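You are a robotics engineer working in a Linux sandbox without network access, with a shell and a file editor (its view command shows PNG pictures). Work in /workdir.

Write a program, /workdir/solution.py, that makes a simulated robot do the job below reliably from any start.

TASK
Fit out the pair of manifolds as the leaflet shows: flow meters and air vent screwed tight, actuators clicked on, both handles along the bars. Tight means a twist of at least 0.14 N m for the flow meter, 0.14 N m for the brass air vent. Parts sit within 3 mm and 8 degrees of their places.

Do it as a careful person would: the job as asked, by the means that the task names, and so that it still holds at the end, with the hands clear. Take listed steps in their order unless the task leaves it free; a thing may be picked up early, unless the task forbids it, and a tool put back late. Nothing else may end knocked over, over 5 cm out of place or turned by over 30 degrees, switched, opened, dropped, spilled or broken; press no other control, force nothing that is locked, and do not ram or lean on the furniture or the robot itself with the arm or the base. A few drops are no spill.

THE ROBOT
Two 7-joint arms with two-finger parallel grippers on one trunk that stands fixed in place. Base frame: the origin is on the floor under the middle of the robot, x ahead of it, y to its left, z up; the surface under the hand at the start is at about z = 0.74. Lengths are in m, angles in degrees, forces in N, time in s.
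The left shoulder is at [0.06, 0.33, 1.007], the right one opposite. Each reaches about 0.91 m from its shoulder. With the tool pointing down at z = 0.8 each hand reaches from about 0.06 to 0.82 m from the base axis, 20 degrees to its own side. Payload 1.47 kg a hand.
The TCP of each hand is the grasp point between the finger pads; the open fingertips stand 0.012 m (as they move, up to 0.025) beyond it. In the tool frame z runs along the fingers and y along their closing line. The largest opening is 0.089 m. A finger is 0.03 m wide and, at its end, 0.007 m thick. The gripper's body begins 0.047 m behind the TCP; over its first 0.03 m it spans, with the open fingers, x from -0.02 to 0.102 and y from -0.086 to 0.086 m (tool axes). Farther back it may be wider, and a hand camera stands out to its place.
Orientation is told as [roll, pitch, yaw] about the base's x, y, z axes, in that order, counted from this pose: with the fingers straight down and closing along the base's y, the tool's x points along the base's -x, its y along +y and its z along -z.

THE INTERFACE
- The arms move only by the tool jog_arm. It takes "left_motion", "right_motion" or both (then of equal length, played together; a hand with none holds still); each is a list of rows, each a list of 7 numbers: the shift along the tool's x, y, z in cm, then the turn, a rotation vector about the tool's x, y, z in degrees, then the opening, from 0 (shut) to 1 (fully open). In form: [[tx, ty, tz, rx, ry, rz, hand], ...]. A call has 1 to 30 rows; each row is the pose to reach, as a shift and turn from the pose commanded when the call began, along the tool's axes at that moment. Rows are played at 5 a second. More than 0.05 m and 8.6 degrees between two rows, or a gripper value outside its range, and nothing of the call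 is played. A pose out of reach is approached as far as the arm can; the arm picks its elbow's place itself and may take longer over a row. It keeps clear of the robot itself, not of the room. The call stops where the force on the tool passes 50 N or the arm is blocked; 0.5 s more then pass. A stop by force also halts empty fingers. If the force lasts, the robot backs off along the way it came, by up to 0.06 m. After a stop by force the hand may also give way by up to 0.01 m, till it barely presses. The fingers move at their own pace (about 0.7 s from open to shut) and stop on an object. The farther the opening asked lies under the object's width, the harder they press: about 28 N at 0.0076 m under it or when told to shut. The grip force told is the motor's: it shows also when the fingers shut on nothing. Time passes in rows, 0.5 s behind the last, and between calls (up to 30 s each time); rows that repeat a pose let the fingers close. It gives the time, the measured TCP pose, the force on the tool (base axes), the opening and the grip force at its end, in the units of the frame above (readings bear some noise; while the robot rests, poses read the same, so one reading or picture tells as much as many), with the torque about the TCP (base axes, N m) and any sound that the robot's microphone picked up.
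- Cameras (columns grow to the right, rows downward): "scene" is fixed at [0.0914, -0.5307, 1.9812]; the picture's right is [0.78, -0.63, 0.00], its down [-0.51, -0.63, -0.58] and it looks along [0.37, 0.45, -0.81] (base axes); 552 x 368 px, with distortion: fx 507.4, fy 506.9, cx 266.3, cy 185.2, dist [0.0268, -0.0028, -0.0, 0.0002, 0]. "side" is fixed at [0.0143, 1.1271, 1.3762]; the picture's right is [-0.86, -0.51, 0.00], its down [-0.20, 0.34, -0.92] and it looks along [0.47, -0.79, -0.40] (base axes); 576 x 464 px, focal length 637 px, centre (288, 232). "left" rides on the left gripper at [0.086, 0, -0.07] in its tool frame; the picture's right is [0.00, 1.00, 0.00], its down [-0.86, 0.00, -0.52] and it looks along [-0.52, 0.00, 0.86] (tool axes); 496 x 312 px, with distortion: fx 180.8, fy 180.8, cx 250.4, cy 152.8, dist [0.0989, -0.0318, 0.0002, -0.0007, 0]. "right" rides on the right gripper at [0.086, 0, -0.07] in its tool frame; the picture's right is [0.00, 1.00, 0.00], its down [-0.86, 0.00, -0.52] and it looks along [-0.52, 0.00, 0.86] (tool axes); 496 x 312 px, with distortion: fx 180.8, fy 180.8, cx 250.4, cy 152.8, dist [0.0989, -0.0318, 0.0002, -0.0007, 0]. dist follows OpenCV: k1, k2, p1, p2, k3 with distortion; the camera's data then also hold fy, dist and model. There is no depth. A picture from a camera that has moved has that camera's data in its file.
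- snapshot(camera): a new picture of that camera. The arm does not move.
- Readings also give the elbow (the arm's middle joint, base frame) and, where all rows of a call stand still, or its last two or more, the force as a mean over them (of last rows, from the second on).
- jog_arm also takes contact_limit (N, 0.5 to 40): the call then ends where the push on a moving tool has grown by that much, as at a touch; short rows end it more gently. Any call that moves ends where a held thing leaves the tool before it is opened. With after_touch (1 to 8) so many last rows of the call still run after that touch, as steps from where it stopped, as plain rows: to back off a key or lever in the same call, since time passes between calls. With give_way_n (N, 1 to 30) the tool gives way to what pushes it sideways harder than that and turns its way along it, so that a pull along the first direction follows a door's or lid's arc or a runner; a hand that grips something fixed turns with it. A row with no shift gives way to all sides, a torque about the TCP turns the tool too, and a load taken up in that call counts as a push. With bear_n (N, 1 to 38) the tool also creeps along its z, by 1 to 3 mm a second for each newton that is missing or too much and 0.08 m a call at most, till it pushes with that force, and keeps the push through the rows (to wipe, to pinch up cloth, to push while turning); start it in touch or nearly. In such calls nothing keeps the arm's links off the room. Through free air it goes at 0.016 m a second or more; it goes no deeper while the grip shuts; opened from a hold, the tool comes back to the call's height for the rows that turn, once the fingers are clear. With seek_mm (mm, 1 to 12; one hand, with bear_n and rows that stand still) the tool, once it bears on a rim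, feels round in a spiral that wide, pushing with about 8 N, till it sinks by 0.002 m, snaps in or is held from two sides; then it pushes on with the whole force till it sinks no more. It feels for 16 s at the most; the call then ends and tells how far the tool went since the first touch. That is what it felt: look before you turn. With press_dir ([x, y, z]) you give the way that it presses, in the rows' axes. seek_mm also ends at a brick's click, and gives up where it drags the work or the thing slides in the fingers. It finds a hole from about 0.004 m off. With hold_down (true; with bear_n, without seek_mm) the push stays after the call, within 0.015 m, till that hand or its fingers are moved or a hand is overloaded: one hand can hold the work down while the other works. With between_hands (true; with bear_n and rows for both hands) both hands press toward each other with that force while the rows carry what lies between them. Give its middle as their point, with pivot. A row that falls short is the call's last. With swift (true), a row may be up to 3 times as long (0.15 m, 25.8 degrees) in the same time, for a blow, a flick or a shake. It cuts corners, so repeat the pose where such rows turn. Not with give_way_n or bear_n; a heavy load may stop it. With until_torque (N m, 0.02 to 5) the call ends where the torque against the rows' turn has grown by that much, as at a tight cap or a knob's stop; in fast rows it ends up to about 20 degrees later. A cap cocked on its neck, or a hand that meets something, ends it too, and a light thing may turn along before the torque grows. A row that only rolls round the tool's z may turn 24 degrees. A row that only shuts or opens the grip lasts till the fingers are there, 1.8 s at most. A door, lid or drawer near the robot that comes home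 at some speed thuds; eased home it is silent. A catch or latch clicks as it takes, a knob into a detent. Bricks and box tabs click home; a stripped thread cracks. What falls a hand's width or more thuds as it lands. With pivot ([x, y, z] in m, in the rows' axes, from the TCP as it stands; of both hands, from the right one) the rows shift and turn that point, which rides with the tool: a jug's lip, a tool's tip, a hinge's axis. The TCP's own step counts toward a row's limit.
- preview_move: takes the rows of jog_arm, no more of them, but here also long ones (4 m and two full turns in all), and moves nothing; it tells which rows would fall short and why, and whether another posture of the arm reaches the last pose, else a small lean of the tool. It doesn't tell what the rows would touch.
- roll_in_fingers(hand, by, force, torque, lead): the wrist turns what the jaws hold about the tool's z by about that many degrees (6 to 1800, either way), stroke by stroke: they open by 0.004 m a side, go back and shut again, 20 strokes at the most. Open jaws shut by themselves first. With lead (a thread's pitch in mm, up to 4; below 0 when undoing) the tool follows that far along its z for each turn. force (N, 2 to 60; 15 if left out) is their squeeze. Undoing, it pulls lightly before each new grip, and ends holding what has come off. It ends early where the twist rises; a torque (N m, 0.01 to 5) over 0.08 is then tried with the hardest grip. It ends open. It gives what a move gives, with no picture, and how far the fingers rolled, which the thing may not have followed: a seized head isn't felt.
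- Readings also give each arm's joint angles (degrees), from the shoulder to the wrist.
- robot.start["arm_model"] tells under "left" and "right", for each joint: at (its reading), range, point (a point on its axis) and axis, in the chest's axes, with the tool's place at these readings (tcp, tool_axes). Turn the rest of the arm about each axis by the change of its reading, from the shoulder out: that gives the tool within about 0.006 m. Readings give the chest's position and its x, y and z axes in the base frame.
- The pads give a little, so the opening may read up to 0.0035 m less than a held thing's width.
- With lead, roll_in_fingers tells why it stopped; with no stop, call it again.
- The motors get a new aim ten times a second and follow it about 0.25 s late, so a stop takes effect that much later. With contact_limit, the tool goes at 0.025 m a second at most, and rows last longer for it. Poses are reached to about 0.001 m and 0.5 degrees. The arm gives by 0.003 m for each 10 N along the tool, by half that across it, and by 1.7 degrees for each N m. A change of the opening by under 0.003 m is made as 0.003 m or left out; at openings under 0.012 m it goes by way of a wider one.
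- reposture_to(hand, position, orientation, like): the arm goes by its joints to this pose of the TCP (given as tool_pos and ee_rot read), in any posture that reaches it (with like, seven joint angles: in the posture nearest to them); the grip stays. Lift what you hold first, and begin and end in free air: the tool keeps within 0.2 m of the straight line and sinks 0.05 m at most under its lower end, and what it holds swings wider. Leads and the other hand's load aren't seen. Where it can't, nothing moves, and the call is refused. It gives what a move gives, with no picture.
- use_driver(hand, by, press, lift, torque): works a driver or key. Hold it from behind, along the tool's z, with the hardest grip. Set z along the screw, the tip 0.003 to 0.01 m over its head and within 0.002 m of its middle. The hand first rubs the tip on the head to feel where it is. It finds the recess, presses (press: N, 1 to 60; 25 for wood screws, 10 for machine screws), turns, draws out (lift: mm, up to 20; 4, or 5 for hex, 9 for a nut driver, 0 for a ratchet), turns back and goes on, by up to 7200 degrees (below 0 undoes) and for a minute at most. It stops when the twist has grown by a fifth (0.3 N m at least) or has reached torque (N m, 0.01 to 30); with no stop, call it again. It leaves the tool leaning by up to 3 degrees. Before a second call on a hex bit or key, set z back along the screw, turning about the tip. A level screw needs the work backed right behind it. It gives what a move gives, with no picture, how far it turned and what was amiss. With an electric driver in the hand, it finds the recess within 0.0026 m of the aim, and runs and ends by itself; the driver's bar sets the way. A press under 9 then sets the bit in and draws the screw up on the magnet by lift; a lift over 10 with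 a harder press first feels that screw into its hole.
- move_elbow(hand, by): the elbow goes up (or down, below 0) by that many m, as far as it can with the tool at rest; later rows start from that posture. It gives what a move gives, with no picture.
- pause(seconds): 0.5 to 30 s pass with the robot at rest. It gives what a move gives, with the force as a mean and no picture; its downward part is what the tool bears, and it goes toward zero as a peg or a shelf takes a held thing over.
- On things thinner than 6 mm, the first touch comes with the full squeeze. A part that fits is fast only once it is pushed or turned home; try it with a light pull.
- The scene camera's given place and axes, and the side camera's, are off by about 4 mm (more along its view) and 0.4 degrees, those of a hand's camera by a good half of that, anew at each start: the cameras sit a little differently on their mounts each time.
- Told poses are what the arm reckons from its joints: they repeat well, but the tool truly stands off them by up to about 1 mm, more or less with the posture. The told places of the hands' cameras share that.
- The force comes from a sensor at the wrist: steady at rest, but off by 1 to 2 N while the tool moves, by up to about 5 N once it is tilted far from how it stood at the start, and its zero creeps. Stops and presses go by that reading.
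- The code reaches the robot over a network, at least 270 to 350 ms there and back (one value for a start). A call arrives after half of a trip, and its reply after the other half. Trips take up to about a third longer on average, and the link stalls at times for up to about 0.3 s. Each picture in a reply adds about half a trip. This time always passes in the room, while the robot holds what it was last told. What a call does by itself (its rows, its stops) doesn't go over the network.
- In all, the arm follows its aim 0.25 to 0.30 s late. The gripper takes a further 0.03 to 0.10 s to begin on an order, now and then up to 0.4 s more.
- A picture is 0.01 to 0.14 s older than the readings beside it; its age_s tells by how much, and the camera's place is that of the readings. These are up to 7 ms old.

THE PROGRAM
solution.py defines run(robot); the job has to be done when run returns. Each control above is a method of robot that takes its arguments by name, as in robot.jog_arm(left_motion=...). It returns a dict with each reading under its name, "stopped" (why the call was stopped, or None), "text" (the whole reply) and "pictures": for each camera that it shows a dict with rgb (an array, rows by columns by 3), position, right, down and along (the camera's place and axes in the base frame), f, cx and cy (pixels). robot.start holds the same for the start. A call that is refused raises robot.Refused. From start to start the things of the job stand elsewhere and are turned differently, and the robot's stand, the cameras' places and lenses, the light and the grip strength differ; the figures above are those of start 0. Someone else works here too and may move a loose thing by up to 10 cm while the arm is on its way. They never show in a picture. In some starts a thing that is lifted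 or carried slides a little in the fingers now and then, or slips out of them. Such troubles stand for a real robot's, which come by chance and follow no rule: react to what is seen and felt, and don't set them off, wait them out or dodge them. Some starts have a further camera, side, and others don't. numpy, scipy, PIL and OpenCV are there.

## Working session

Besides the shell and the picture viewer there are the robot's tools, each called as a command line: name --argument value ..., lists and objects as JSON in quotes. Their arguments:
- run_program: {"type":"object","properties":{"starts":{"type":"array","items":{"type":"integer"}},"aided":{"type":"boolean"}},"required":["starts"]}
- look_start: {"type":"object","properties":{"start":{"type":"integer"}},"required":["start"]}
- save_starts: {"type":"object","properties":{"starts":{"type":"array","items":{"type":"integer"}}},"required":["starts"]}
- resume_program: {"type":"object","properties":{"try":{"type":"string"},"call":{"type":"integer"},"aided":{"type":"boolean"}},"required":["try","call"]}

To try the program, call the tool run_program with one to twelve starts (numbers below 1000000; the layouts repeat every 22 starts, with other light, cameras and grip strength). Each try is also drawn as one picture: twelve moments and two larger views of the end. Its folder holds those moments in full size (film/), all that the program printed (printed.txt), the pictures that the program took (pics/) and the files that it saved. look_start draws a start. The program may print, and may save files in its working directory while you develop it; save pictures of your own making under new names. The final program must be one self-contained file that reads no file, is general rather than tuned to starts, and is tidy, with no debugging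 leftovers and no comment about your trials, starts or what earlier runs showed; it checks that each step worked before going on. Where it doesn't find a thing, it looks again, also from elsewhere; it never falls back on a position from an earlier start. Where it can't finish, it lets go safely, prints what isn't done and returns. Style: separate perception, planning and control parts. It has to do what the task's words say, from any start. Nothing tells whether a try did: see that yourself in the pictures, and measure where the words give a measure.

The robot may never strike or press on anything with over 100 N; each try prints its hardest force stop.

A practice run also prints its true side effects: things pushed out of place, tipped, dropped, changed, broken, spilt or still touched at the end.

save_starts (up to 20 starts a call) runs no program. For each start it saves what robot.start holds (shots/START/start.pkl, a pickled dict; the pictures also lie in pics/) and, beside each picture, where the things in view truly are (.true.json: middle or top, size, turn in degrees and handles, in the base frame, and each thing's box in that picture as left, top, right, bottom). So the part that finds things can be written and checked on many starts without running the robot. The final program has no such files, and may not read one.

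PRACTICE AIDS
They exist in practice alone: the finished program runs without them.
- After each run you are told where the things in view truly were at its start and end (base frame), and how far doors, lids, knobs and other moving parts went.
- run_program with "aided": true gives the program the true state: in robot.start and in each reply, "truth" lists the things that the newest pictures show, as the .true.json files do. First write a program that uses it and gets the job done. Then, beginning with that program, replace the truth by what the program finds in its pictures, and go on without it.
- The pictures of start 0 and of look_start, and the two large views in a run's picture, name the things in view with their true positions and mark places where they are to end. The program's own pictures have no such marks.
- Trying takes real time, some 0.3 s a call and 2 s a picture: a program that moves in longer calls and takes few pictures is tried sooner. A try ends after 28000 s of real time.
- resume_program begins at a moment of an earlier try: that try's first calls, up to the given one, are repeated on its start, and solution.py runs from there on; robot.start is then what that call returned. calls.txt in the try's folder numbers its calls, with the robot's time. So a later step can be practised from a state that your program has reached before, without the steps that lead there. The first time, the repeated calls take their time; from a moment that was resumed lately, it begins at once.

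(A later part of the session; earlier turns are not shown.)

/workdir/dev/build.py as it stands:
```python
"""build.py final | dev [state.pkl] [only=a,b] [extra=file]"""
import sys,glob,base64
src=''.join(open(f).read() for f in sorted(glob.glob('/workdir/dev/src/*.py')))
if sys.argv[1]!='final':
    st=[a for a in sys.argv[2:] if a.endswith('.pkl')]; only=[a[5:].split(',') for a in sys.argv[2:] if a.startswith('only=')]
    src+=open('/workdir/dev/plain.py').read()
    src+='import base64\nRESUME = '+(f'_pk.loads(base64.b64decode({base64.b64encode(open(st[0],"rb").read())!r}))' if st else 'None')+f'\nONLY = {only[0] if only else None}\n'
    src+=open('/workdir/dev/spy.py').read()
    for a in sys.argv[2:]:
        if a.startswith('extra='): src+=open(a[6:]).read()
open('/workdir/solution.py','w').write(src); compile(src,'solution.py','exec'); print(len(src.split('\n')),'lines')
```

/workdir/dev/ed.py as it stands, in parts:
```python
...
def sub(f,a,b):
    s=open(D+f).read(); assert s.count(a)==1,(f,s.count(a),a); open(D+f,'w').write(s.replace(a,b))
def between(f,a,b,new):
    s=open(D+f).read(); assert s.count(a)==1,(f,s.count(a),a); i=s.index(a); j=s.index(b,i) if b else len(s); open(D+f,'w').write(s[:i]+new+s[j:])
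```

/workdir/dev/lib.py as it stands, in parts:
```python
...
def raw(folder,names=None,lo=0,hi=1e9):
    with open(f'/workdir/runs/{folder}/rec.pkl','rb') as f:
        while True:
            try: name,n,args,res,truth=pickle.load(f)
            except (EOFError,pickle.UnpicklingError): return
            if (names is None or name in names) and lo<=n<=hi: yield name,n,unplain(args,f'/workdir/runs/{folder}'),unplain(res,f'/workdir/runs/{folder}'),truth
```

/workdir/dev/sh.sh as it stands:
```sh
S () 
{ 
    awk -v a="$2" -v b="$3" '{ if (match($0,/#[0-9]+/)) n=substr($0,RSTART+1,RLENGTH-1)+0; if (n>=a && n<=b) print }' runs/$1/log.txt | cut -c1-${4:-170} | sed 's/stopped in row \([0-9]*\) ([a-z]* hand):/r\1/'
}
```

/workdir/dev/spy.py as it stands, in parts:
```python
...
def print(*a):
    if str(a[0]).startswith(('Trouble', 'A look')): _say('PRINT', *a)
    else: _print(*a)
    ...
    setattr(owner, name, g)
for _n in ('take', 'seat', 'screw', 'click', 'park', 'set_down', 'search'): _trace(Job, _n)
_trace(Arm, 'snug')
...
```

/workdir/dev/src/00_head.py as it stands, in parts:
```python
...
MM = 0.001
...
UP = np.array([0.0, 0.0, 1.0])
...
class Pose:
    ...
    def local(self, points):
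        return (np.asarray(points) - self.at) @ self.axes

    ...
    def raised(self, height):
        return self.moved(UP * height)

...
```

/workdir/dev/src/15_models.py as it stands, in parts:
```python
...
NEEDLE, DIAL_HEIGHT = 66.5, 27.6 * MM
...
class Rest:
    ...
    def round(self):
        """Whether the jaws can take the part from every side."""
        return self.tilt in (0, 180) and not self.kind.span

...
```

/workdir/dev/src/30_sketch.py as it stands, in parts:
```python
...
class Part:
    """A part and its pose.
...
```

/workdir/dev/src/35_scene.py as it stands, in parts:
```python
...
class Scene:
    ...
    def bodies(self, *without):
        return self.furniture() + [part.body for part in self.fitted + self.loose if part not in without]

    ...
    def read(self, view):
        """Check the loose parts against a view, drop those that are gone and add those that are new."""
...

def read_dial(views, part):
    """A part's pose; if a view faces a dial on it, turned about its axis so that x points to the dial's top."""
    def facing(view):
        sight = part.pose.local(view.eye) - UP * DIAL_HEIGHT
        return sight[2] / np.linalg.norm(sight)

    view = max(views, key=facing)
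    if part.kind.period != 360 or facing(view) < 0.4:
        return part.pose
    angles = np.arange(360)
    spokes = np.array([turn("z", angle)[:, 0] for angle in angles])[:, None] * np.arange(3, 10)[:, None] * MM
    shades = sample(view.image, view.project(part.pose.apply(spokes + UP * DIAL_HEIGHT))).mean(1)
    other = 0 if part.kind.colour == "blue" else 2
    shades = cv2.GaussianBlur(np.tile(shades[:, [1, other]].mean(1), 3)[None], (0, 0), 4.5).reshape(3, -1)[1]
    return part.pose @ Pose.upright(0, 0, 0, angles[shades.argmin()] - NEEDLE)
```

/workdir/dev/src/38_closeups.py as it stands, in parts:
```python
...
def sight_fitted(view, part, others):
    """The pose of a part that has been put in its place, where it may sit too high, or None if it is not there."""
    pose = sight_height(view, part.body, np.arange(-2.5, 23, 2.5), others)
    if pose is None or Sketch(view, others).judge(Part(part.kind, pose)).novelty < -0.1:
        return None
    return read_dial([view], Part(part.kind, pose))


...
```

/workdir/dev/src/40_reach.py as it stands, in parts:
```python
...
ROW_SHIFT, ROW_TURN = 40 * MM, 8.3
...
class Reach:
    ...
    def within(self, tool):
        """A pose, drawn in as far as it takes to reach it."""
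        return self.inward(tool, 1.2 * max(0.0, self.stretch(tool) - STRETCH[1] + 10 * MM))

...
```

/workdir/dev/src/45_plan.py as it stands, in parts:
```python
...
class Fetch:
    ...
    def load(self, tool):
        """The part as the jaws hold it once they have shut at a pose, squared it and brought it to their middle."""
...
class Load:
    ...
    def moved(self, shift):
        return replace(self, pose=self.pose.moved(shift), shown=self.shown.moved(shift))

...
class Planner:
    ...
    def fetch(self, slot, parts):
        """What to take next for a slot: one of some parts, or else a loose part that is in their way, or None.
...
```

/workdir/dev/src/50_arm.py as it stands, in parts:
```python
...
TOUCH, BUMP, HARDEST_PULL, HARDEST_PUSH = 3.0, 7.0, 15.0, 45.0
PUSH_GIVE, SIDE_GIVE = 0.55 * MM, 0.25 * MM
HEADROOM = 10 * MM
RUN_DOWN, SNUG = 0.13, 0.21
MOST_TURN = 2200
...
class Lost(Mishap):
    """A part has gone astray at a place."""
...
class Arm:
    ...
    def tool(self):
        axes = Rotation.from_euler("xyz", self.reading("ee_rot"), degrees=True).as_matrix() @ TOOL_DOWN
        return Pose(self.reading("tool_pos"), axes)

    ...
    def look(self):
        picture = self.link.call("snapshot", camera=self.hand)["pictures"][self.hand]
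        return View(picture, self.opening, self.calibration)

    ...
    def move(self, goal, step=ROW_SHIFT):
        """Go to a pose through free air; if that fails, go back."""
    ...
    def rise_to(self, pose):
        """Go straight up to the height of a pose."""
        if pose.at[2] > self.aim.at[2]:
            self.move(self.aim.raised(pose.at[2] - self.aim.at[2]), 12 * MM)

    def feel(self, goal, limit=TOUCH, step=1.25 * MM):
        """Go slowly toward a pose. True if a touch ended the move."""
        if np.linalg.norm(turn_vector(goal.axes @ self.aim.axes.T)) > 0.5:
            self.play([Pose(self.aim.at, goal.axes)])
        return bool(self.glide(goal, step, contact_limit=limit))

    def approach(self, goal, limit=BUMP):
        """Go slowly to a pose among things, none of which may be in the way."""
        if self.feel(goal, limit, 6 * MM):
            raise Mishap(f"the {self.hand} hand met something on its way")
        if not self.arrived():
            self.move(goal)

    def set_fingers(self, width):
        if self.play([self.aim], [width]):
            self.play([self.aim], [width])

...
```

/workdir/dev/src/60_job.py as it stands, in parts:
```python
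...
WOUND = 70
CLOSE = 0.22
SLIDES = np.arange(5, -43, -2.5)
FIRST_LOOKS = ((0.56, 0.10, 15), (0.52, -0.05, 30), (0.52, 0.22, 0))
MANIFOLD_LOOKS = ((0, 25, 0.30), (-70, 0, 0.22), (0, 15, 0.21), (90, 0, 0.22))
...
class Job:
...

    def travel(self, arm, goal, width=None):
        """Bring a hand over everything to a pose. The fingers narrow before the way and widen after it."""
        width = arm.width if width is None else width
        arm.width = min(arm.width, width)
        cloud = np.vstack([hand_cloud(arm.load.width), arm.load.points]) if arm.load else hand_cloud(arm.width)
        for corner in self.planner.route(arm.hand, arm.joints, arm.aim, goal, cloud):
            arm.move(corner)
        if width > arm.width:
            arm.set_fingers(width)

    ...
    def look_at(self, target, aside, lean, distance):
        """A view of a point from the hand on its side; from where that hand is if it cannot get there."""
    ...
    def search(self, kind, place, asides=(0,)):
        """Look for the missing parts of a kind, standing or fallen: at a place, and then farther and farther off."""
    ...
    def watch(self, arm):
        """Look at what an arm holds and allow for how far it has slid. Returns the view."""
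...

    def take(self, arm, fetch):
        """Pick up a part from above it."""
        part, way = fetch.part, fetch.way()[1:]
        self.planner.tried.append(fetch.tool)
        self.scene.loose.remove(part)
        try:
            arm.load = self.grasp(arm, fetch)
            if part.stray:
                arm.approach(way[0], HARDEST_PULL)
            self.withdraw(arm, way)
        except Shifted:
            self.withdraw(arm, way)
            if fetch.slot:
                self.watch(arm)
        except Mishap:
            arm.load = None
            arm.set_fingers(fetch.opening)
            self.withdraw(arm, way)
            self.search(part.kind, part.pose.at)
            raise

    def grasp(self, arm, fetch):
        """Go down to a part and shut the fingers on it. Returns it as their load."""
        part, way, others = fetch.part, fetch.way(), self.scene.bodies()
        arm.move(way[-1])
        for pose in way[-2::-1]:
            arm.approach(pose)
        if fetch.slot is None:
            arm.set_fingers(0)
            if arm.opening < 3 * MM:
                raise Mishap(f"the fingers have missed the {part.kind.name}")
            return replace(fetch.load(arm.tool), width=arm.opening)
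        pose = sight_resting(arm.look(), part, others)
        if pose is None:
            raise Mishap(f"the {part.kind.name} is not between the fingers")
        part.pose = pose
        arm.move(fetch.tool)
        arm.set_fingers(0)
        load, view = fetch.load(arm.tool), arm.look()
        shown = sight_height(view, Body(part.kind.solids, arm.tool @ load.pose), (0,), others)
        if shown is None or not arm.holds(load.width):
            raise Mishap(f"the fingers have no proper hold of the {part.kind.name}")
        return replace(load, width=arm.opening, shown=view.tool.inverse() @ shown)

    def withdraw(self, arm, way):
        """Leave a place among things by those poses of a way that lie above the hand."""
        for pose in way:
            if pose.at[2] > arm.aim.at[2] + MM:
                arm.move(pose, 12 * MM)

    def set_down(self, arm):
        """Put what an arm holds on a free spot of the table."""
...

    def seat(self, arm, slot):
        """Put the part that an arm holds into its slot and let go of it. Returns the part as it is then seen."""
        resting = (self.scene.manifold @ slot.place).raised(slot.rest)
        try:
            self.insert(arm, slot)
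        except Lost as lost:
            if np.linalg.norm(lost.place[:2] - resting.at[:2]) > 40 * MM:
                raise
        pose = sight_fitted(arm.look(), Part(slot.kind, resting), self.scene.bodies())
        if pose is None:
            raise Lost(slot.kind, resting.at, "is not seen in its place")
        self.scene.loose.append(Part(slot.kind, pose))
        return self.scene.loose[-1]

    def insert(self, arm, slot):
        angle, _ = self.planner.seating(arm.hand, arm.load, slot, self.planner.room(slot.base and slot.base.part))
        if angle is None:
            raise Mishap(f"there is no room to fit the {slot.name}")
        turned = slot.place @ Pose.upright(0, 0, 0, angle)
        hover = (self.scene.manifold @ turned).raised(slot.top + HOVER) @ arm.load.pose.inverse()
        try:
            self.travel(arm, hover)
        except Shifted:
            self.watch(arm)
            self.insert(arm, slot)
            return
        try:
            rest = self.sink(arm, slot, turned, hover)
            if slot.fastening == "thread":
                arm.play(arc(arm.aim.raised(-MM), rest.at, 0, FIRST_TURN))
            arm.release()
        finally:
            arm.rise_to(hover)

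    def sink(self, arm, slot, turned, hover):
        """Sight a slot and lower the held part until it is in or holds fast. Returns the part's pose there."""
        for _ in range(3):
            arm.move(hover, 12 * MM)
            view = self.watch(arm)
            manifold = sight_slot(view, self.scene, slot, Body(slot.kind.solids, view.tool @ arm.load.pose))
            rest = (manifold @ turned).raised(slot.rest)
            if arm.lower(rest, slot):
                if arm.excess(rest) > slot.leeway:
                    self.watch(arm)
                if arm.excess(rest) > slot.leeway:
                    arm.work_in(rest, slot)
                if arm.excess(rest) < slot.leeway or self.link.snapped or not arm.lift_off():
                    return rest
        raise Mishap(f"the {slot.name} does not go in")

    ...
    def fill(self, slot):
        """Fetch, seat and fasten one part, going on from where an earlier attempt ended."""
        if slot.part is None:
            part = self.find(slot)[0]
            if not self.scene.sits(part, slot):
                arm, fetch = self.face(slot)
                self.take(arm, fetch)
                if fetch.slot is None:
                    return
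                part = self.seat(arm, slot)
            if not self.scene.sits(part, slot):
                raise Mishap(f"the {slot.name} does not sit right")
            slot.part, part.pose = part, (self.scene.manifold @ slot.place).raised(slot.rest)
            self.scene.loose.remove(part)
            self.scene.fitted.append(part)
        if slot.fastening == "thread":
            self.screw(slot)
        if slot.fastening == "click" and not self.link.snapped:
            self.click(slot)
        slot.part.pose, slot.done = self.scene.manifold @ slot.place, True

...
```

```bash
cd /workdir; python - <<'EOF'
exec(open('dev/ed.py').read())
f='60_job.py'
between(f,'    def take(self, arm, fetch):','    def grasp(','''    def take(self, arm, fetch):
        """Pick up a part from above it. It may shift in the fingers only if it is just to be put down elsewhere."""
        way = fetch.way()[1:]
        self.planner.tried.append(fetch.tool)
        self.scene.loose.remove(fetch.part)
        try:
            arm.load = self.grasp(arm, fetch)
            if fetch.part.stray:
                arm.approach(way[0], HARDEST_PULL)
            self.withdraw(arm, way)
        except Mishap as mishap:
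            if fetch.slot or not isinstance(mishap, Shifted):
                self.put_back(arm, fetch)
                raise
            self.withdraw(arm, way)

''')
sub(f,'''                arm.move(pose, 12 * MM)

    def set_down(''','''                arm.move(pose, GENTLE)

    def put_back(self, arm, fetch):
        """Let what an arm holds down the way it came until it touches, let go and see where the part is."""
        way = fetch.way()
        try:
            for pose in way[::-1] if arm.load else ():
                if pose.at[2] < arm.aim.at[2] - MM and arm.feel(pose, TOUCH, 2.5 * MM):
                    break
        finally:
            arm.load = None
            arm.set_fingers(fetch.opening)
            self.withdraw(arm, way[1:])
        self.search(fetch.part.kind, fetch.part.pose.at)

    def bring_back(self, arm, fetch):
        """Carry a part that hangs low in the fingers gently back to where it came from."""
        arm.move(arm.reach.within(arm.aim.raised(SAG)), GENTLE)
        arm.load = arm.load.moved(arm.tool.axes.T @ UP * -SAG)
        self.travel(arm, arm.reach.within(fetch.way()[-1].raised(SAG)), step=GENTLE)
        self.put_back(arm, fetch)

    def set_down(''')
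sub(f,'''        try:
            self.travel(arm, hover)
        except Shifted:
            self.watch(arm)
            self.insert(arm, slot)
            return
''','''        self.travel(arm, hover)
''')
sub(f,'''    def seat(self, arm, slot):
        """Put the part that an arm holds into its slot and let go of it. Returns the part as it is then seen."""
        resting = (self.scene.manifold @ slot.place).raised(slot.rest)
        try:
            self.insert(arm, slot)
        except Lost as lost:
''','''    def seat(self, arm, fetch):
        """Put the part that an arm holds into its slot and let go of it. Returns the part as it is then seen."""
        slot = fetch.slot
        resting = (self.scene.manifold @ slot.place).raised(slot.rest)
        try:
            self.insert(arm, slot)
        except Shifted:
            self.bring_back(arm, fetch)
            raise
        except Lost as lost:
''')
sub(f,"part = self.seat(arm, slot)","part = self.seat(arm, fetch)")
sub(f,"def travel(self, arm, goal, width=None):","def travel(self, arm, goal, width=None, step=ROW_SHIFT):")
sub(f,"            arm.move(corner)\n","            arm.move(corner, step)\n")
sub(f,"            arm.move(hover, 12 * MM)\n","            arm.move(hover, GENTLE)\n")
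sub(f,"CLOSE = 0.22\n","CLOSE = 0.22\nSAG = 45 * MM\n")
sub('50_arm.py',"self.move(self.aim.raised(pose.at[2] - self.aim.at[2]), 12 * MM)","self.move(self.aim.raised(pose.at[2] - self.aim.at[2]), GENTLE)")
sub('50_arm.py',"HEADROOM = 10 * MM\n","HEADROOM, GENTLE = 10 * MM, 12 * MM\n")
EOF
sed -i "s/for _n in ('take', 'seat', /for _n in ('put_back', 'bring_back', 'take', 'seat', /" dev/spy.py
python dev/build.py final; python dev/lint.py; cat dev/e_stop.py; cat dev/e_drop.py; python dev/build.py dev runs/031_start67/state_317.pkl "only=air vent"; sed -n 315,319p runs/031_start67/calls.txt | cut -c1-150; . dev/sh.sh; S 031_start67 656 680 190
```

```text
2443 lines
undefined []
attrs ['Refused', 'x']
unused []
long []

_stop_call = Link.call
def _stop(self, control, **kw):
    if _S['n'] > STOP: raise SystemExit
    return _stop_call(self, control, **kw)
Link.call = _stop
_run2 = run
def run(robot):
    try: _run2(robot)
    except SystemExit: pass

# practice experiment: open the fingers somewhere on the way to a slot
_insert = Job.insert; _dropped = set(); _play = Arm.play; _D = {'left': None}
def _drop_insert(self, arm, slot):
    rng = np.random.default_rng(int(abs(arm.aim.at[0]) * 1e7) % 1000003)
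    if slot.name not in _dropped and rng.uniform() < 0.5:
        goal = (self.scene.manifold @ slot.place).at
        _D['left'] = rng.uniform(0.0, 1.0) ** 1.5 * np.linalg.norm((goal - arm.aim.at)[:2])
    _dropped.add(slot.name)
    try: return _insert(self, arm, slot)
    finally: _D['left'] = None
def _drop_play(self, poses, widths=None, **options):
    if _D['left'] is not None and self.load:
        gone = np.cumsum(np.linalg.norm(np.diff([p.at[:2] for p in [self.aim, *poses]], axis=0), axis=1))
        if gone[-1] > _D['left']:
            k = int((gone > _D['left']).argmax()); load, self.load, _D['left'] = self.load, None, None
            poses = poses[:k + 3]; _play(self, poses, [0] * k + [load.width + PLAY] * (len(poses) - k)); _play(self, [self.aim] * 2)
            _say('DROP', load.kind.name, _mm(poses[k].apply(load.pose.at), 0))
            raise Lost(load.kind, self.tool.apply(load.pose.at), 'was dropped for practice')
        _D['left'] -= gone[-1]
    return _play(self, poses, widths, **options)
Job.insert, Arm.play = _drop_insert, _drop_play
2610 lines
315 742.3 s jog_arm
316 743.6 s jog_arm
317 745.7 s jog_arm
318 749.1 s jog_arm
319 750.3 s jog_arm
 #656 snapshot right
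 * sight_height d[0.01 -0.60 -1.16] r[ 0.2 -0.1  0. ] true-est [-0.2 0.6 0.0] tilt 0/0.0 yaw -87/0 (0.4s)
 * sight_fitted [0.0 -0.6 -1.2] dial 4.5 true-est [-0.2 0.6 0.0] tilt 0/0.0 yaw -87/0 (0.7s)
===== red thermometer n656 t1367 real2148
* fetch right red thermometer [753.4 -350.2 750.4] tilt0 lean10 spin315 rise2 shift0 back0 (1.4s)
#657 t1372 r jog6 [601.3 -250.8 872.8] h17 l5 F [0.2, 0.4, 0.0] Tz 0.02 o50.2 J-0,18,10,112,-8,47,-3 
#658 t1374 r jog6 [753.6 -350.4 859.0] h-24 l10 F [-0.1, 0.7, -0.1] Tz 0.0 o50.2 J-0,44,-1,74,-4,53,25 
#659 t1375 r jog1 [753.2 -349.9 858.8] h-24 l10 F [-0.1, 0.6, -0.2] Tz 0.0 o50.2  
#660 snapshot right
* update missing {} <air vent [767 -175 756] tilt ?/90> (0.3s)
* leads  (0.1s)
* fetch right red thermometer [753.6 -350.5 750.4] tilt0 lean10 spin315 rise2 shift0 back0 (1.3s)
> take 
 #661 t1378 r jog1 [753.2 -349.9 858.7] h-23 l10 F [-0.3, 0.1, -0.3] Tz 0.01 o50.2  
 #662 t1382 r jog11 con=7.0 [752.8 -350.7 793.5] h-23 l10 F [-0.2, 0.4, -0.4] Tz 0.0 o50.2 J-0,49,-1,77,-5,46,25 
 #663 snapshot right
 * sight_resting red thermometer d[0.13 -0.12 -0.07] r[-0.1 -0.  -0. ] sh0.82 true-est [0.3 -0.4 -0.3] tilt 0/0.1 yaw -67/22 (0.0s)
 #664 t1384 r jog1 [752.9 -350.7 793.8] h-23 l10 F [-0.1, 0.5, -0.1] Tz 0.01 o50.2  
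 #665 t1385 r jog1 [753.8 -350.4 794.2] h-23 l10 F [0.3, 0.4, 2.4] Tz 0.01 o42.2  
 #666 snapshot right
 * sight_height d[-0.88 0.23 -1.47] r[-0.1 -0.3 -0. ] true-est [0.2 -0.5 -0.3] tilt 0/0.1 yaw -67/22 (0.0s)
 #667 t1388 r jog6 [753.9 -350.4 859.5] h-23 l10 F [-0.2, 0.3, -0.3] Tz 0.01 o42.2 J-0,44,-1,74,-4,53,24 
> seat 
 #668 t1389 r jog1 [753.6 -350.7 879.6] h-23 l10 F [0.0, 0.4, -0.3] Tz -0.01 o42.2  
 #669 t1391 r jog4 [649.7 -245.5 898.1] h-34 l10 F [-0.3, 0.7, -0.6] Tz 0.0 o41.4  
 #670 t1393 r jog4 [705.7 -124.7 915.6] h-45 l10 F [0.1, 0.3, -0.3] Tz 0.0 o41.4  
 #671 t1394 r jog1 [705.2 -124.8 915.4] h-45 l10 F [0.5, 0.2, -0.5] Tz 0.0 o41.4  
 #672 snapshot right
 * sight_height d[-0.29 0.29 -0.36] r[ 0.1  0.1 -0. ] true-est [0.4 -0.7 0.9] tilt 0/0.3 yaw -84/-0 (0.7s)
 * sight_slot d[-0.16 0.19 0.01] r[-0.  0.  0.] sh0.95 (0.0s)
 #673 t1396 r jog1 [705.0 -124.9 900.4] h-45 l10 F [0.2, 0.0, -0.6] Tz 0.01 o41.4  
 #674 t1402 r jog23 con=3.0 [705.3 -124.6 878.2] h-45 l10 F [0.0, 0.5, 0.0] Tz 0.01 o41.4 J23,43,-3,71,-8,62,69 r22 TOUCH
 * excess 0.3
 #675 t1403 r jog1 [705.2 -124.7 878.1] h-45 l10 F [-0.1, 0.6, -0.3] Tz 0.0 o50.5  
 #676 t1405 r jog4 [705.1 -124.9 915.1] h-45 l10 F [0.4, 0.4, -0.3] Tz 0.0 o50.5  
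 #677 snapshot right
 * sight_height d[-0.60 0.38 -1.40] r[0.1 0.1 0. ] true-est [-0.2 -0.5 0.0] tilt 0/0.0 yaw -84/0 (0.3s)
 * sight_fitted [-0.6 0.4 -1.4] dial 6.5 true-est [-0.2 -0.5 0.0] tilt 0/0.0 yaw -84/0 (0.5s)
PRINT Trouble: the red thermometer does not sit right
===== red thermometer n677 t1405 real2212
* fetch right red thermometer [704.6 -124.1 832.6] tilt0 lean10 spin315 rise2 shift0 back0 (2.8s)
#678 t1410 r jog1 [704.6 -124.1 904.1] h-38 l10 F [0.0, 0.3, -0.2] Tz 0.01 o50.5  
#679 t1411 r jog1 [704.8 -124.2 904.3] h-38 l10 F [-0.1, 0.5, -0.1] Tz 0.0 o50.5  
#680 snapshot right
* update missing {} <air vent [767 -173 756] tilt ?/90> (0.3s)
* leads  (0.1s)
* fetch right red thermometer [704.5 -124.1 832.6] tilt0 lean10 spin315 rise2 shift0 back0 (2.7s)
> take 
```

resume_program --try "031_start67" --call 317 --aided true

```text
start 67: the program ran to its end; ended at 952 s after 94 calls; force stops 0; side effects: none; picture: runs/032_start67/film.png
truly, at the start (base frame, m): red lock ring middle [0.691, 0.262, 0.747], turned -93.0 degrees; red lock ring middle [0.697, 0.408, 0.747], turned -92.0 degrees; red lock ring middle [0.892, 0.277, 0.747], turned -121.0 degrees; red lock ring middle [0.834, 0.286, 0.747], turned -112.0 degrees; red thermometer middle [0.754, -0.351, 0.764], turned -67.0 degrees; red butterfly handle middle [0.584, 0.405, 0.752], turned -13.0 degrees; blue thermometer middle [0.726, -0.287, 0.764], turned -67.0 degrees; blue butterfly handle middle [0.66, 0.343, 0.752], turned -4.0 degrees; flow meter middle [0.602, -0.34, 0.785], turned -67.0 degrees; valve actuator middle [0.453, 0.168, 0.766], turned -90.0 degrees; flow meter middle [0.662, -0.314, 0.785], turned -52.0 degrees; valve actuator middle [0.517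, 0.335, 0.766], turned -75.0 degrees; flow meter middle [0.63, -0.404, 0.785], turned -37.0 degrees; valve actuator middle [0.775, 0.204, 0.766], turned -115.0 degrees; flow meter middle [0.69, -0.379, 0.785], turned -22.0 degrees; valve actuator middle [0.585, 0.316, 0.766], turned -104.0 degrees
truly, at the end (base frame, m): red lock ring middle [0.691, 0.262, 0.747], turned -93.0 degrees; red lock ring middle [0.697, 0.408, 0.747], turned -92.0 degrees; red lock ring middle [0.892, 0.277, 0.747], turned -121.0 degrees; red lock ring middle [0.834, 0.286, 0.747], turned -112.0 degrees; red thermometer middle [0.753, -0.351, 0.764], turned -67.0 degrees; red butterfly handle middle [0.584, 0.405, 0.752], turned -13.0 degrees; blue thermometer middle [0.726, -0.287, 0.764], turned -67.0 degrees; blue butterfly handle middle [0.66, 0.343, 0.752], turned -4.0 degrees; flow meter middle [0.705, -0.005, 0.87], turned 167.0 degrees; valve actuator middle [0.453, 0.168, 0.766], turned -90.0 degrees; flow meter middle [0.705, -0.065, 0.87], turned 165.0 degrees; valve actuator middle [0.517, 0.335, 0.766], turned -75.0 degrees; flow meter middle [0.705, 0.055, 0.87], turned -150.0 degrees; valve actuator middle [0.775, 0.204, 0.766], turned -115.0 degrees; flow meter middle [0.705, 0.115, 0.87], turned -129.0 degrees; valve actuator middle [0.585, 0.316, 0.766], turned -104.0 degrees
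All parts are fitted.
calls 411 sim 952 s real 1284 s cpu 10 s
```

```bash
cd /workdir; . dev/sh.sh; S 032_start67 324 365 170
```

```text
 #324 snapshot right
 * sight_resting air vent d[0.82 0.00 -0.01] r[ 0.1 -0.2 -0. ] sh0.88 tilt ?/0 (0.1s)
 #325 t759 r jog1 [799.4 -292.3 805.5] h8 l20 F [-0.1, 0.2, 0.5] Tz 0.0 o40.3  
 #326 t760 r jog1 [799.5 -292.6 805.7] h8 l20 F [-0.3, 0.5, 1.3] Tz 0.0 o31.5  
 #327 snapshot right
 * sight_height d[0.06 -0.41 -1.11] r[ 0.1 -0.8  0. ] tilt ?/0 (0.0s)
 #328 t762 r jog5 [798.8 -292.5 854.4] h8 l20 F [0.1, 0.1, -0.8] Tz 0.0 o9.5  r5 the held thing left the tool
 #329 t764 r jog4 [798.8 -292.7 854.2] h8 l20 F [0.2, 0.2, -0.8] Tz -0.01 o9.5  
 > put_back 
  #330 t766 r jog20 con=3.0 [799.3 -292.6 842.4] h8 l20 F [0.5, 0.0, 0.4] Tz -0.01 o9.5 J2,48,1,74,2,38,-7 r7 TOUCH
  #331 t768 r jog1 [799.4 -292.6 842.5] h8 l20 F [0.2, -0.1, 0.3] Tz 0.01 o40.7  
  #332 t769 r jog2 [799.2 -292.7 863.5] h8 l20 F [-0.1, 0.0, 0.0] Tz 0.0 o40.7  
  > search 
   #333 t771 r jog3 [754.4 -294.8 943.5] h3 l33 F [0.4, 0.3, 0.6] Tz -0.02 o40.7  
   #334 t773 r jog1 [754.6 -294.5 943.4] h3 l33 F [0.1, 0.6, 0.6] Tz -0.04 o88.9  
   #335 snapshot right
   * update missing {'air vent': 1}  (0.3s)
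   * leads [800 -291 774] (0.2s)
   #336 t777 r jog12 [745.4 -304.5 867.4] h-62 l0 F [-0.1, 0.1, -0.2] Tz 0.01 o88.9 J9,52,-13,57,11,72,60 
   #337 snapshot right
   #338 t781 r jog12 [768.3 -291.9 861.6] h3 l28 F [-0.2, -0.1, 0.3] Tz 0.0 o88.9 J4,37,-1,94,1,21,-1 
   #339 snapshot right
   #340 t785 r jog12 [743.8 -283.9 866.2] h68 l0 F [0.2, -0.2, -0.1] Tz 0.01 o88.9 J-3,51,12,58,-10,71,-60 
   #341 snapshot right
   * locate [800 -291 774] missing 0 <air vent [800 -293 785] tilt ?/0> (3.4s)
 ! take the air vent has shifted in the fingers
PRINT Trouble: the air vent has shifted in the fingers
===== air vent n341 t785 real1062
* fetch right air vent [799.8 -293.1 751.1] tilt0 lean10 spin0 rise2 shift0 back0 (0.5s)
#342 t792 r jog11 [799.5 -292.7 863.0] h-7 l10 F [0.3, 0.3, 0.3] Tz 0.0 o40.7 J4,57,-2,51,-0,63,11 
#343 snapshot right
* update missing {} <air vent [800 -293 785] tilt ?/0> (0.2s)
* leads  (0.1s)
* fetch right air vent [799.9 -293.2 751.1] tilt0 lean10 spin0 rise2 shift0 back0 (0.5s)
> take 
 #344 t795 r jog1 [799.4 -293.0 863.1] h-7 l10 F [0.0, 0.1, 0.0] Tz 0.01 o40.7  
 #345 t798 r jog10 con=7.0 [799.9 -293.7 803.7] h-7 l10 F [-0.1, 0.0, 0.1] Tz 0.01 o40.7 J4,60,-2,54,-0,56,11 
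 #346 snapshot right
 * sight_resting air vent d[0.54 -0.15 -0.02] r[-0.  -0.2 -0. ] sh0.93 tilt ?/0 (0.1s)
 #347 t800 r jog1 [799.9 -293.7 804.1] h-7 l10 F [0.1, -0.1, 0.2] Tz 0.01 o40.7  
 #348 t801 r jog1 [800.3 -293.4 804.2] h-7 l10 F [0.3, 0.5, 0.5] Tz 0.01 o31.5  
 #349 snapshot right
 * sight_height d[0.09 -0.21 -0.23] r[-0.1 -1.   0. ] tilt ?/0 (0.0s)
 #350 t805 r jog10 con=15.0 [800.0 -293.6 863.0] h-7 l10 F [0.0, 0.0, -1.0] Tz 0.0 o31.5 J4,57,-2,51,-0,63,10 
> seat 
 #351 t806 r jog2 [787.4 -293.7 909.4] h-7 l10 F [0.2, -0.2, -1.6] Tz 0.01 o31.5  
 #352 t808 r jog6 [706.1 -183.6 925.0] h30 l10 F [0.0, 0.0, -1.0] Tz 0.01 o31.5 J6,33,8,81,-2,57,-17 
 #353 t809 r jog1 [706.2 -183.7 925.1] h30 l10 F [-0.3, -0.4, -1.3] Tz 0.01 o31.5  
 #354 snapshot right
 * sight_height d[-0.08 -0.09 -0.30] r[ 0. -0. -0.] tilt ?/1 (0.7s)
 * sight_slot d[-0.08 -0.21 -0.00] r[0. 0. 0.] sh0.92 (0.0s)
 #355 t812 r jog1 [706.0 -185.0 910.8] h30 l10 F [0.2, 0.1, -0.2] Tz 0.0 o31.5  
 #356 t815 r jog17 con=3.0 [705.7 -183.9 894.9] h30 l10 F [0.0, 0.4, -0.2] Tz 0.0 o31.5 J6,35,8,84,-2,53,-17 r14 TOUCH
 * excess 0.8
 #357 t818 r jog6 [706.0 -184.6 894.6] h-15 l10 F [3.3, 1.8, -0.6] Tz 0.02 o31.5 J17,35,-4,83,-3,54,31 
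 #358 t819 r jog1 [705.4 -184.8 893.9] h-15 l10 F [0.4, -0.1, -0.1] Tz 0.0 o40.7  
 #359 t820 r jog3 [704.8 -184.8 924.9] h-15 l10 F [0.0, -0.1, -0.2] Tz 0.0 o40.7  
 #360 snapshot right
 * sight_height d[0.15 -0.13 -0.20] r[-0.1 -0.4  0. ] tilt ?/0 (0.4s)
 * sight_fitted [0.2 -0.1 -0.2] dial 0.000355 tilt ?/0 (0.5s)
> screw 
 * stance right h60 l10 sweep105 (0.3s)
 #361 t823 r jog1 [705.0 -184.8 940.4] h-15 l10 F [0.2, -0.1, -0.1] Tz 0.01 o40.7  
 #362 t826 r jog11 [705.5 -184.1 939.4] h60 l10 F [-0.3, -0.3, 0.3] Tz 0.0 o40.7 J1,35,14,76,-1,63,-48 
 #363 t827 r jog1 [705.6 -184.8 939.5] h60 l10 F [0.0, -0.2, 0.0] Tz 0.0 o40.7  
 #364 snapshot right
 * sight_slot d[0.18 -0.01 0.00] r[-0. -0. -0.] sh0.95 (0.0s)
 #365 t829 r jog1 [705.6 -184.8 939.5] h60 l10 F [0.0, -0.2, -0.1] Tz 0.01 o40.7  
```

```bash
cd /workdir; python dev/epi.py 029_start52 =thermo; grep -n "sight_fitted" runs/029_start52/log.txt | tail -8 | cut -c1-160; echo; grep -h "sight_fitted" runs/02[789]*/log.txt runs/031*/log.txt | grep -v "dial 0.0\|dial -0.0\|e-0" | python -c "
import sys,re
import numpy as np
E=[]
for l in sys.stdin:
    m=re.search(r'dial (\S+) .*yaw (\S+)/(\S+)',l)
    if m and abs(float(m[1]))>0.05:
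        e=(float(m[1])+float(m[3])-90-float(m[2])+180)%360-180; E.append(e)
        if abs(e)>3: print(round(e,1),l.strip()[:140])
print(len(E),np.percentile(E,[5,25,50,75,95]))
"
```

```text
## 029_start52
   blue thermometer: #920 r0 DROP[633 -280 840] <[628 -260 753] e[-0.8 0.7 -17.1] t41/39> #947 r40T39RS r0T39RS <[459 -141 753] e[-0.4 0.4 -16.9] t41/39> #979 r40T39
   red thermometer: #1001 r0 DROP[516 -274 899] <[540 -127 761] e[0.5 -0.4 -5.0] t90/90> #1027 l55bT90 r55bT90
1029: * sight_fitted [-0.1 -0.4 -0.7] dial 0.00161 true-est [-0.2 -0.1 0.0] tilt 0/0.0 yaw -83/-0 (0.4s)
1161: * sight_fitted [0.1 -0.7 0.2] dial 4.69e-07 true-est [0.4 -0.5 -0.5] tilt 0/0.0 yaw -85/-0 (0.4s)
1212: * sight_fitted [0.1 -0.8 -0.0] dial 6.1e-05 true-est [0.2 -0.5 -0.5] tilt 0/0.0 yaw -131/-0 (0.4s)
1270: * sight_fitted [0.7 -0.7 -0.3] dial 0.000295 true-est [-0.0 -0.5 -0.5] tilt 0/0.0 yaw -162/-0 (0.4s)
1424: * sight_fitted [-0.2 -0.9 -0.3] dial 0.499 true-est [0.6 -0.5 0.0] tilt 0/0.0 yaw -90/-0 (0.5s)
1521: * sight_fitted [0.2 0.4 0.9] dial -1.33e-05 true-est [1.6 -0.1 0.0] tilt 0/0.0 yaw -165/-0 (0.4s)
1597: * sight_fitted [0.6 -0.3 -0.6] dial 0.000424 true-est [-0.5 -0.5 0.0] tilt 0/0.0 yaw -90/90 (0.4s)
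1716: * sight_fitted [0.0 0.4 -0.0] dial 0.000248 true-est [-0.5 0.9 0.0] tilt 0/0.0 yaw 90/90 (0.5s)

43 [-0.5009  0.4995  0.5     1.5     2.5   ]
```

```bash
cd /workdir; sed -n 1478,1524p runs/029_start52/log.txt | cut -c1-170; cat dev/src/20_view.py | sed -n 60,190p
```

```text
> park 
 #1033 t2275 l jog14 [420.0 419.4 1029.9] h-0 l0 F [0.1, -0.2, -0.7] Tz 0.01 o50.8 J-50,-25,30,127,13,75,-26 
 #1034 t2277 l rep0 [419.9 419.5 1029.5] h0 l0 F [0.3, -0.5, -0.6] Tz 0.02 o50.8 J-5,-21,-8,128,-3,73,-11 
#1035 t2281 r jog11 [496.2 -99.6 857.8] h-33 l55 F [-4.0, -0.7, -3.4] Tz 0.34 o50.8 J-9,27,61,129,-88,77,139 
#1036 snapshot right
* update missing {} <flow meter [698 -154 768] true-est [0.1 0.1 -2.1] tilt 93/93.0 yaw 96/96> <red thermometer [540 -126 761] true-est [1.2 -0.5 -5.0] tilt 90/90.0 yaw 5
* leads  (0.1s)
* fetch right red thermometer [551.4 -134.0 761.0] tilt90 lean55 spin180 rise2 shift0 back45 (0.6s)
> take 
 #1037 t2284 r jog1 [495.2 -97.9 858.9] h-33 l55 F [-4.0, -0.3, -3.3] Tz 0.31 o50.8  
 #1038 t2287 r jog10 con=7.0 [495.1 -96.4 801.0] h-33 l55 F [-3.9, -0.7, -3.4] Tz 0.34 o50.8 J-2,36,54,128,-95,80,146 
 #1039 t2290 r jog8 con=7.0 [525.2 -117.2 775.7] h-33 l55 F [-4.0, -0.6, -3.3] Tz 0.35 o50.8 J-4,41,50,126,-101,78,146 
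 #1040 snapshot right
 * sight_resting red thermometer d[0.19 -0.15 -0.20] r[ 0.3  0.4 -0.2] sh0.81 true-est [0.9 -0.4 -4.9] tilt 90/89.4 yaw 57/147 (0.0s)
 #1041 t2292 r jog1 [525.2 -117.4 775.7] h-33 l55 F [-4.2, -0.8, -3.3] Tz 0.39 o50.8  
 #1042 t2293 r jog1 [526.3 -117.4 775.7] h-33 l55 F [-4.1, -0.6, -3.2] Tz 0.34 o41.6  
 #1043 snapshot right
 * sight_height d[0.02 -0.00 -0.76] r[ 0.2  0.4 -0. ] true-est [0.9 -0.5 -4.9] tilt 90/89.4 yaw 57/147 (0.0s)
 #1044 t2296 r jog8 con=15.0 [494.7 -97.9 801.0] h-33 l55 F [-4.0, -0.6, -3.7] Tz 0.34 o41.6 J-3,36,54,128,-95,80,146 
 #1045 t2298 r jog5 [495.1 -97.7 858.9] h-33 l55 F [-3.7, -0.4, -3.8] Tz 0.29 o41.6  
> seat 
 #1046 t2300 r jog3 [495.2 -97.8 939.9] h-33 l55 F [-3.9, -0.3, -3.9] Tz 0.31 o41.6  
 #1047 t2306 r jog25 [657.7 -120.8 940.2] h144 l37 F [-2.1, -0.7, -2.4] Tz 0.1 o41.6 J-37,39,72,109,-82,52,-70 
 #1048 t2308 r jog5 [690.6 -124.9 939.7] h180 l34 F [-1.9, -0.8, -1.7] Tz 0.1 o41.6  
 #1049 t2309 r jog1 [689.7 -124.4 902.6] h180 l34 F [-1.7, -0.9, -1.8] Tz 0.09 o41.6  
 #1050 t2310 r jog1 [689.9 -124.7 902.7] h180 l34 F [-1.8, -0.6, -1.7] Tz 0.06 o41.6  
 #1051 snapshot right
 * sight_height d[0.33 0.04 0.02] r[-0.  -0.3  0. ] true-est [-0.6 -0.4 -1.0] tilt 1/0.1 yaw -165/-0 (0.5s)
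 * sight_slot d[1.37 0.80 0.11] r[ 0.  0. -0.] sh0.62 (0.0s)
 #1052 t2312 r jog1 [690.8 -123.3 886.3] h180 l34 F [-1.7, -0.8, -1.9] Tz 0.08 o41.6  
 #1053 t2315 r jog22 con=3.0 [690.7 -124.3 877.2] h180 l34 F [-2.5, -1.0, -1.4] Tz 0.08 o41.6 J-33,49,66,103,-88,47,-106 stopped in row 10 (right hand): TOUCH
 * excess 12.5
 #1054 snapshot right
 * sight_height d[0.50 -0.07 0.11] r[-0.  -0.3  0. ] true-est [-0.6 0.1 -0.9] tilt 1/0.1 yaw -165/-0 (0.5s)
 > work_in 
  #1055 t2318 r jog15 con=4.0 [690.4 -124.4 876.8] h180 l34 F [-3.0, -1.0, -1.7] Tz 0.03 o41.6 J-32,49,65,103,-88,46,-106 stopped in row 4 (right hand): TOUCH
  * excess 12.1
  #1056 t2322 r jog2 bea=4.0 [689.7 -124.8 864.7] h180 l35 F [-1.6, -0.7, -0.8] Tz 0.09 o41.6  the right tool went since the first touch: [-0.0009, -0.0008, -0.0127] | st
 * excess 0.4
 #1057 t2324 r jog1 [689.7 -124.8 864.7] h180 l35 F [-1.8, -0.9, -1.5] Tz 0.09 o50.4  
 #1058 t2325 r jog4 [689.6 -125.5 902.4] h180 l35 F [-1.9, -0.7, -1.6] Tz 0.07 o50.4  
 #1059 snapshot right
 * sight_height d[0.22 0.42 0.92] r[-0.   0.6 -0. ] true-est [1.6 -0.1 0.0] tilt 0/0.0 yaw -165/-0 (0.3s)
 * sight_fitted [0.2 0.4 0.9] dial -1.33e-05 true-est [1.6 -0.1 0.0] tilt 0/0.0 yaw -165/-0 (0.4s)
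===== blue handle n1059 t2325 real2205
* fetch left blue handle [613.4 408.2 740.0] tilt0 lean0 spin0 rise2 shift0 back0 (0.1s)
> park 
        self.centre = np.array([picture["cx"], picture["cy"]])
        self.lens = np.array(picture.get("dist", np.zeros(5)), float)
        self.tool, self.calibration = self.told @ CAMERA.inverse(), calibration
        self.hand = Body([*finger_solids(opening), PALM], self.tool)

    @cached_property
    def colours(self):
        return colour_maps(self.image, self.calibration.table)

    def camera(self, mount=None):
        mount = self.calibration.mount if mount is None else mount
        return self.told @ Pose(mount[:3], turn_about(mount[3:]))

    @property
    def eye(self):
        return self.camera().at

    def project(self, points, mount=None):
        local = self.camera(mount).local(points)
        depth = np.maximum(local[..., 2], 1e-4)
        x, y = local[..., 0] / depth, local[..., 1] / depth
        k1, k2, p1, p2, k3 = self.lens
        r2 = np.minimum(x * x + y * y, 2.8)
        gain = 1 + r2 * (k1 + r2 * (k2 + r2 * k3))
        warped = np.stack([x * gain + 2 * p1 * x * y + p2 * (r2 + 2 * x * x),
                           y * gain + p1 * (r2 + 2 * y * y) + 2 * p2 * x * y], -1)
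        return warped * self.focal + self.centre

    def rays(self):
        local = pixel_rays(self.image.shape[:2], tuple(self.focal), tuple(self.centre), tuple(self.lens))
        return local @ self.camera().axes.T.astype(np.float32)

    def inside(self, pixels, margin=2):
        rows, columns = self.image.shape[:2]
        return ((pixels >= margin) & (pixels <= np.array([columns, rows]) - 1 - margin)).all(-1)

    def sees(self, points, others=()):
        """Which points lie in the picture, hidden by neither the hand nor the other bodies."""
        seen = self.inside(self.project(points))
        for body in (self.hand, *others):
            seen &= ~body.hides(self.eye, points, 1 * MM)
        return seen

    def shows(self, body, others):
        """Whether enough of a body's outline lies in sight to measure by."""
        return self.sees(body.pose.apply(body.outline(self.eye, 2 * MM)[0]), others).sum() > 25

    def pixel_size(self, point):
        return float(np.linalg.norm(point - self.eye) / self.focal[0])


def sample(image, pixels, method=cv2.INTER_CUBIC):
    """Interpolated values of an image at an array of pixels."""
    flat = pixels.reshape(-1, 2).astype(np.float32)
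    padded = np.vstack([flat, np.zeros((256 - len(flat) % 256, 2), np.float32)]).reshape(-1, 256, 2)
    values = cv2.remap(image, padded[..., 0], padded[..., 1], method, borderMode=cv2.BORDER_REPLICATE)
    return values.reshape(-1, *image.shape[2:])[:len(flat)].reshape(*pixels.shape[:-1], *image.shape[2:])


@dataclass
class Edges:
    """Outline points of a body and where a picture shows an edge across each."""
    view: View
    points: np.ndarray
    normals: np.ndarray
    found: np.ndarray
    weights: np.ndarray

    def misses(self, pose, mount=None):
        """Distances in pixels between the outline at this pose and the edges."""
        return ((self.view.project(pose.apply(self.points), mount) - self.found) * self.normals).sum(1)

    def fits(self, pose):
        """Which outline points lie on a clear edge at this pose."""
        return (np.abs(self.misses(pose)) < 0.8) & (self.weights > 0.2)


CONTRAST = np.array([[0.33, 0.5, 0.17], [0.9, -0.9, 0.0], [0.45, 0.45, -0.9]], np.float32).T


def find_edges(view, body, reach, others=()):
    """Look for the strongest edge within reach pixels of each visible outline point."""
    step = max(1.2 * MM, 2.5 * view.pixel_size(body.pose.at))
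    points, tangents = body.outline(view.eye, step)
    seen = view.sees(body.pose.apply(points), others)
    points, tangents = points[seen], tangents[seen]
    pixels = view.project(body.pose.apply(points))
    along = view.project(body.pose.apply(points + 1e-4 * tangents)) - pixels
    along /= np.linalg.norm(along, axis=1, keepdims=True) + 1e-12
    normals = along[:, ::-1] * [1, -1]
    if not len(points):
        return Edges(view, points, normals, pixels, np.zeros(0))
    offsets = np.arange(-reach - 0.75, reach + 0.76, 0.25)
    line = pixels[:, None] + offsets[:, None] * normals[:, None]
    profile = np.mean([sample(view.image, line + shift * along[:, None]) for shift in (-0.8, 0, 0.8)], 0) @ CONTRAST
    slope = np.linalg.norm(profile[:, 4:] - profile[:, :-4], axis=2)
    offsets = offsets[2:-2]
    peaks = np.where((slope[:, 1:-1] >= slope[:, :-2]) & (slope[:, 1:-1] >= slope[:, 2:]), slope[:, 1:-1], 0)
    best = (peaks * np.exp(-0.5 * (offsets[1:-1] / reach) ** 2)).argmax(1)
    row = np.arange(len(best))
    before, top, after = (slope[row, best + k] for k in range(3))
    offset = offsets[best + 1] + 0.125 * np.clip((after - before) / (2 * top - before - after + 1e-6), -1, 1)
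    weights = np.clip((peaks[row, best] - 3) / 12, 0, 1)
    return Edges(view, points, normals, pixels + offset[:, None] * normals, weights)


def soften(misses, scale=0.5):
    """Residuals whose squares grow only slowly for outliers."""
    return np.sign(misses) * np.sqrt(np.log1p((misses / scale) ** 2))


def refine(views, body, frame, slack, others=(), reaches=(3, 2, 1.5)):
    """Move a body until its outlines lie on the views' edges.

    slack is the doubt in its pose: millimetres along and degrees about the
    axes of frame. Returns the pose and the share of the outline points that fit.
    """
    def posed(values):
        change = values * slack
        return body.pose.spun(turn_about(frame.axes @ change[3:]), frame.at).moved(frame.axes @ change[:3] * MM)

    values = np.zeros(6)
    for reach in reaches:
        found = [find_edges(view, Body(body.solids, posed(values)), reach, others) for view in views]
        values = least_squares(
            lambda v: np.concatenate([0.7 * e.weights * soften(e.misses(posed(v)), reach / 3) for e in found] + [v]),
            values, max_nfev=8).x
    pose = posed(values)
    fits = np.concatenate([edges.fits(pose) for edges in found])
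    return pose, fits.sum() / max(len(fits), 10)
```

```bash
cd /workdir; python - <<'EOF'
exec(open('dev/ed.py').read())
sub('35_scene.py','''def read_dial(views, part):
    """A part's pose; if a view faces a dial on it, turned about its axis so that x points to the dial's top."""
    def facing(view):
        sight = part.pose.local(view.eye) - UP * DIAL_HEIGHT
        return sight[2] / np.linalg.norm(sight)

    view = max(views, key=facing)
    if part.kind.period != 360 or facing(view) < 0.4:
''','''def facing(part, view):
    """The cosine of the angle at which a view looks at a part's dial."""
    sight = part.pose.local(view.eye) - UP * DIAL_HEIGHT
    return sight[2] / np.linalg.norm(sight)


def read_dial(views, part):
    """A part's pose; if a view faces a dial on it, turned about its axis so that x points to the dial's top."""
    view = max(views, key=partial(facing, part))
    if not part.kind.dial or facing(part, view) < 0.4:
''')
sub('15_models.py','''    @cached_property
    def rests(self):''','''    @property
    def dial(self):
        return self.period == 360

    @cached_property
    def rests(self):''')
f='60_job.py'
between(f,'    def seat(self, arm, fetch):','    def insert(','''    def seat(self, arm, fetch):
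        """Put the part that an arm holds into its slot and let go of it. Returns the part as it is then seen."""
        slot = fetch.slot
        part = Part(slot.kind, (self.scene.manifold @ slot.place).raised(slot.rest))
        try:
            self.insert(arm, slot)
        except Shifted:
            self.bring_back(arm, fetch)
            raise
        except Lost as lost:
            if np.linalg.norm((lost.place - part.pose.at)[:2]) > 40 * MM:
                raise
        self.scene.loose.append(part)
        view = arm.look()
        if part.kind.dial and facing(part, view) < 0.55:
            view = self.look_at(part.pose.at, 0, 15, 0.16)
        pose = sight_fitted(view, part, self.scene.bodies(part))
        if pose is None:
            self.scene.loose.remove(part)
            raise Lost(part.kind, part.pose.at, "is not seen in its place")
        part.pose = pose
        return part

''')
EOF
python dev/build.py final; python dev/lint.py; cat dev/src/30_sketch.py | sed -n 1,70p
cat > /tmp/f1.py <<'EOF'
exec(open('/workdir/dev/lib.py').read())
for run in sorted(glob.glob('runs/031*')):
    print(run[-7:],[round(facing(a[1],a[0]),2) for n,k,a,r,t in raw(run[5:],['sight_fitted'],560) if a[1].kind.dial])
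EOF
OMP_NUM_THREADS=1 python /tmp/f1.py
```

```text
2454 lines
undefined []
attrs ['Refused', 'x']
unused []
long []


@dataclass(eq=False)
class Part:
    """A part and its pose.

    range is how near the camera was that last measured it, and seen the number
    of that look. A stray is a part that had to be searched for.
    """
    kind: Kind
    pose: Pose
    range: float = np.inf
    seen: int = 0
    stray: bool = False

    @property
    def body(self):
        return Body(self.kind.solids, self.pose)

    @property
    def rest(self):
        return min(self.kind.rests, key=lambda rest: abs(rest.tilt - self.pose.tilt))

    @property
    def middle(self):
        return self.pose.apply(self.rest.mark)

    @property
    def centre(self):
        return self.pose.apply(self.kind.centre)

    @property
    def ground(self):
        return self.rest.ground(self.pose)

    @property
    def settled(self):
        """Whether the part lies in one of its rests, and does not lean on something."""
        agreement = np.abs(((self.ground @ self.rest.pose).axes * self.pose.axes).sum(0))
        return agreement[0 if self.kind.span else 2::2].min() > np.cos(np.radians(7))


@dataclass
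class Match:
    """How a part bears out in the colours of a picture.

    gain is the area, in square millimetres, that it explains better than the
    known things do, and novelty that area's share of the whole. Of its pieces
    in its own colour, shown is the share that nothing hides and agreement the
    share that has the colour. spill is how much of that colour lies round it.
    """
    part: Part
    gain: float = 0.0
    novelty: float = 0.0
    shown: float = 0.0
    agreement: float = 0.0
    spill: float = 0.0


LATTICE = np.array(sorted(product(range(-7, 8), repeat=3), key=np.linalg.norm)) / 7


def widen(image, pixels):
    return cv2.dilate(image.astype(np.float32), np.ones((2 * pixels + 1, 2 * pixels + 1)))


class Sketch:
    """What a view ought to show: for each pixel, the nearest known surface and how well its colour fits."""

    def __init__(self, view, bodies):
start55 [np.float64(0.8), np.float64(0.8)]
start56 [np.float64(0.82), np.float64(0.81)]
start58 [np.float64(0.82), np.float64(0.89)]
start59 [np.float64(0.81), np.float64(0.81)]
start60 [np.float64(0.99), np.float64(0.97)]
start61 [np.float64(0.82), np.float64(0.82)]
start62 [np.float64(0.82), np.float64(0.83)]
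start63 [np.float64(0.82), np.float64(0.82)]
start64 [np.float64(0.83), np.float64(0.82)]
start65 [np.float64(0.82), np.float64(0.82)]
start66 [np.float64(0.82), np.float64(0.82)]
start67 [np.float64(0.82), np.float64(0.89), np.float64(0.89)]
```

```bash
cd /workdir; cp -r dev/src dev/src_bak32; python dev/build.py dev; df -h /workdir | tail -1
```

```text
2621 lines
/dev/vda        252G  2.4G   79G   3% /
```

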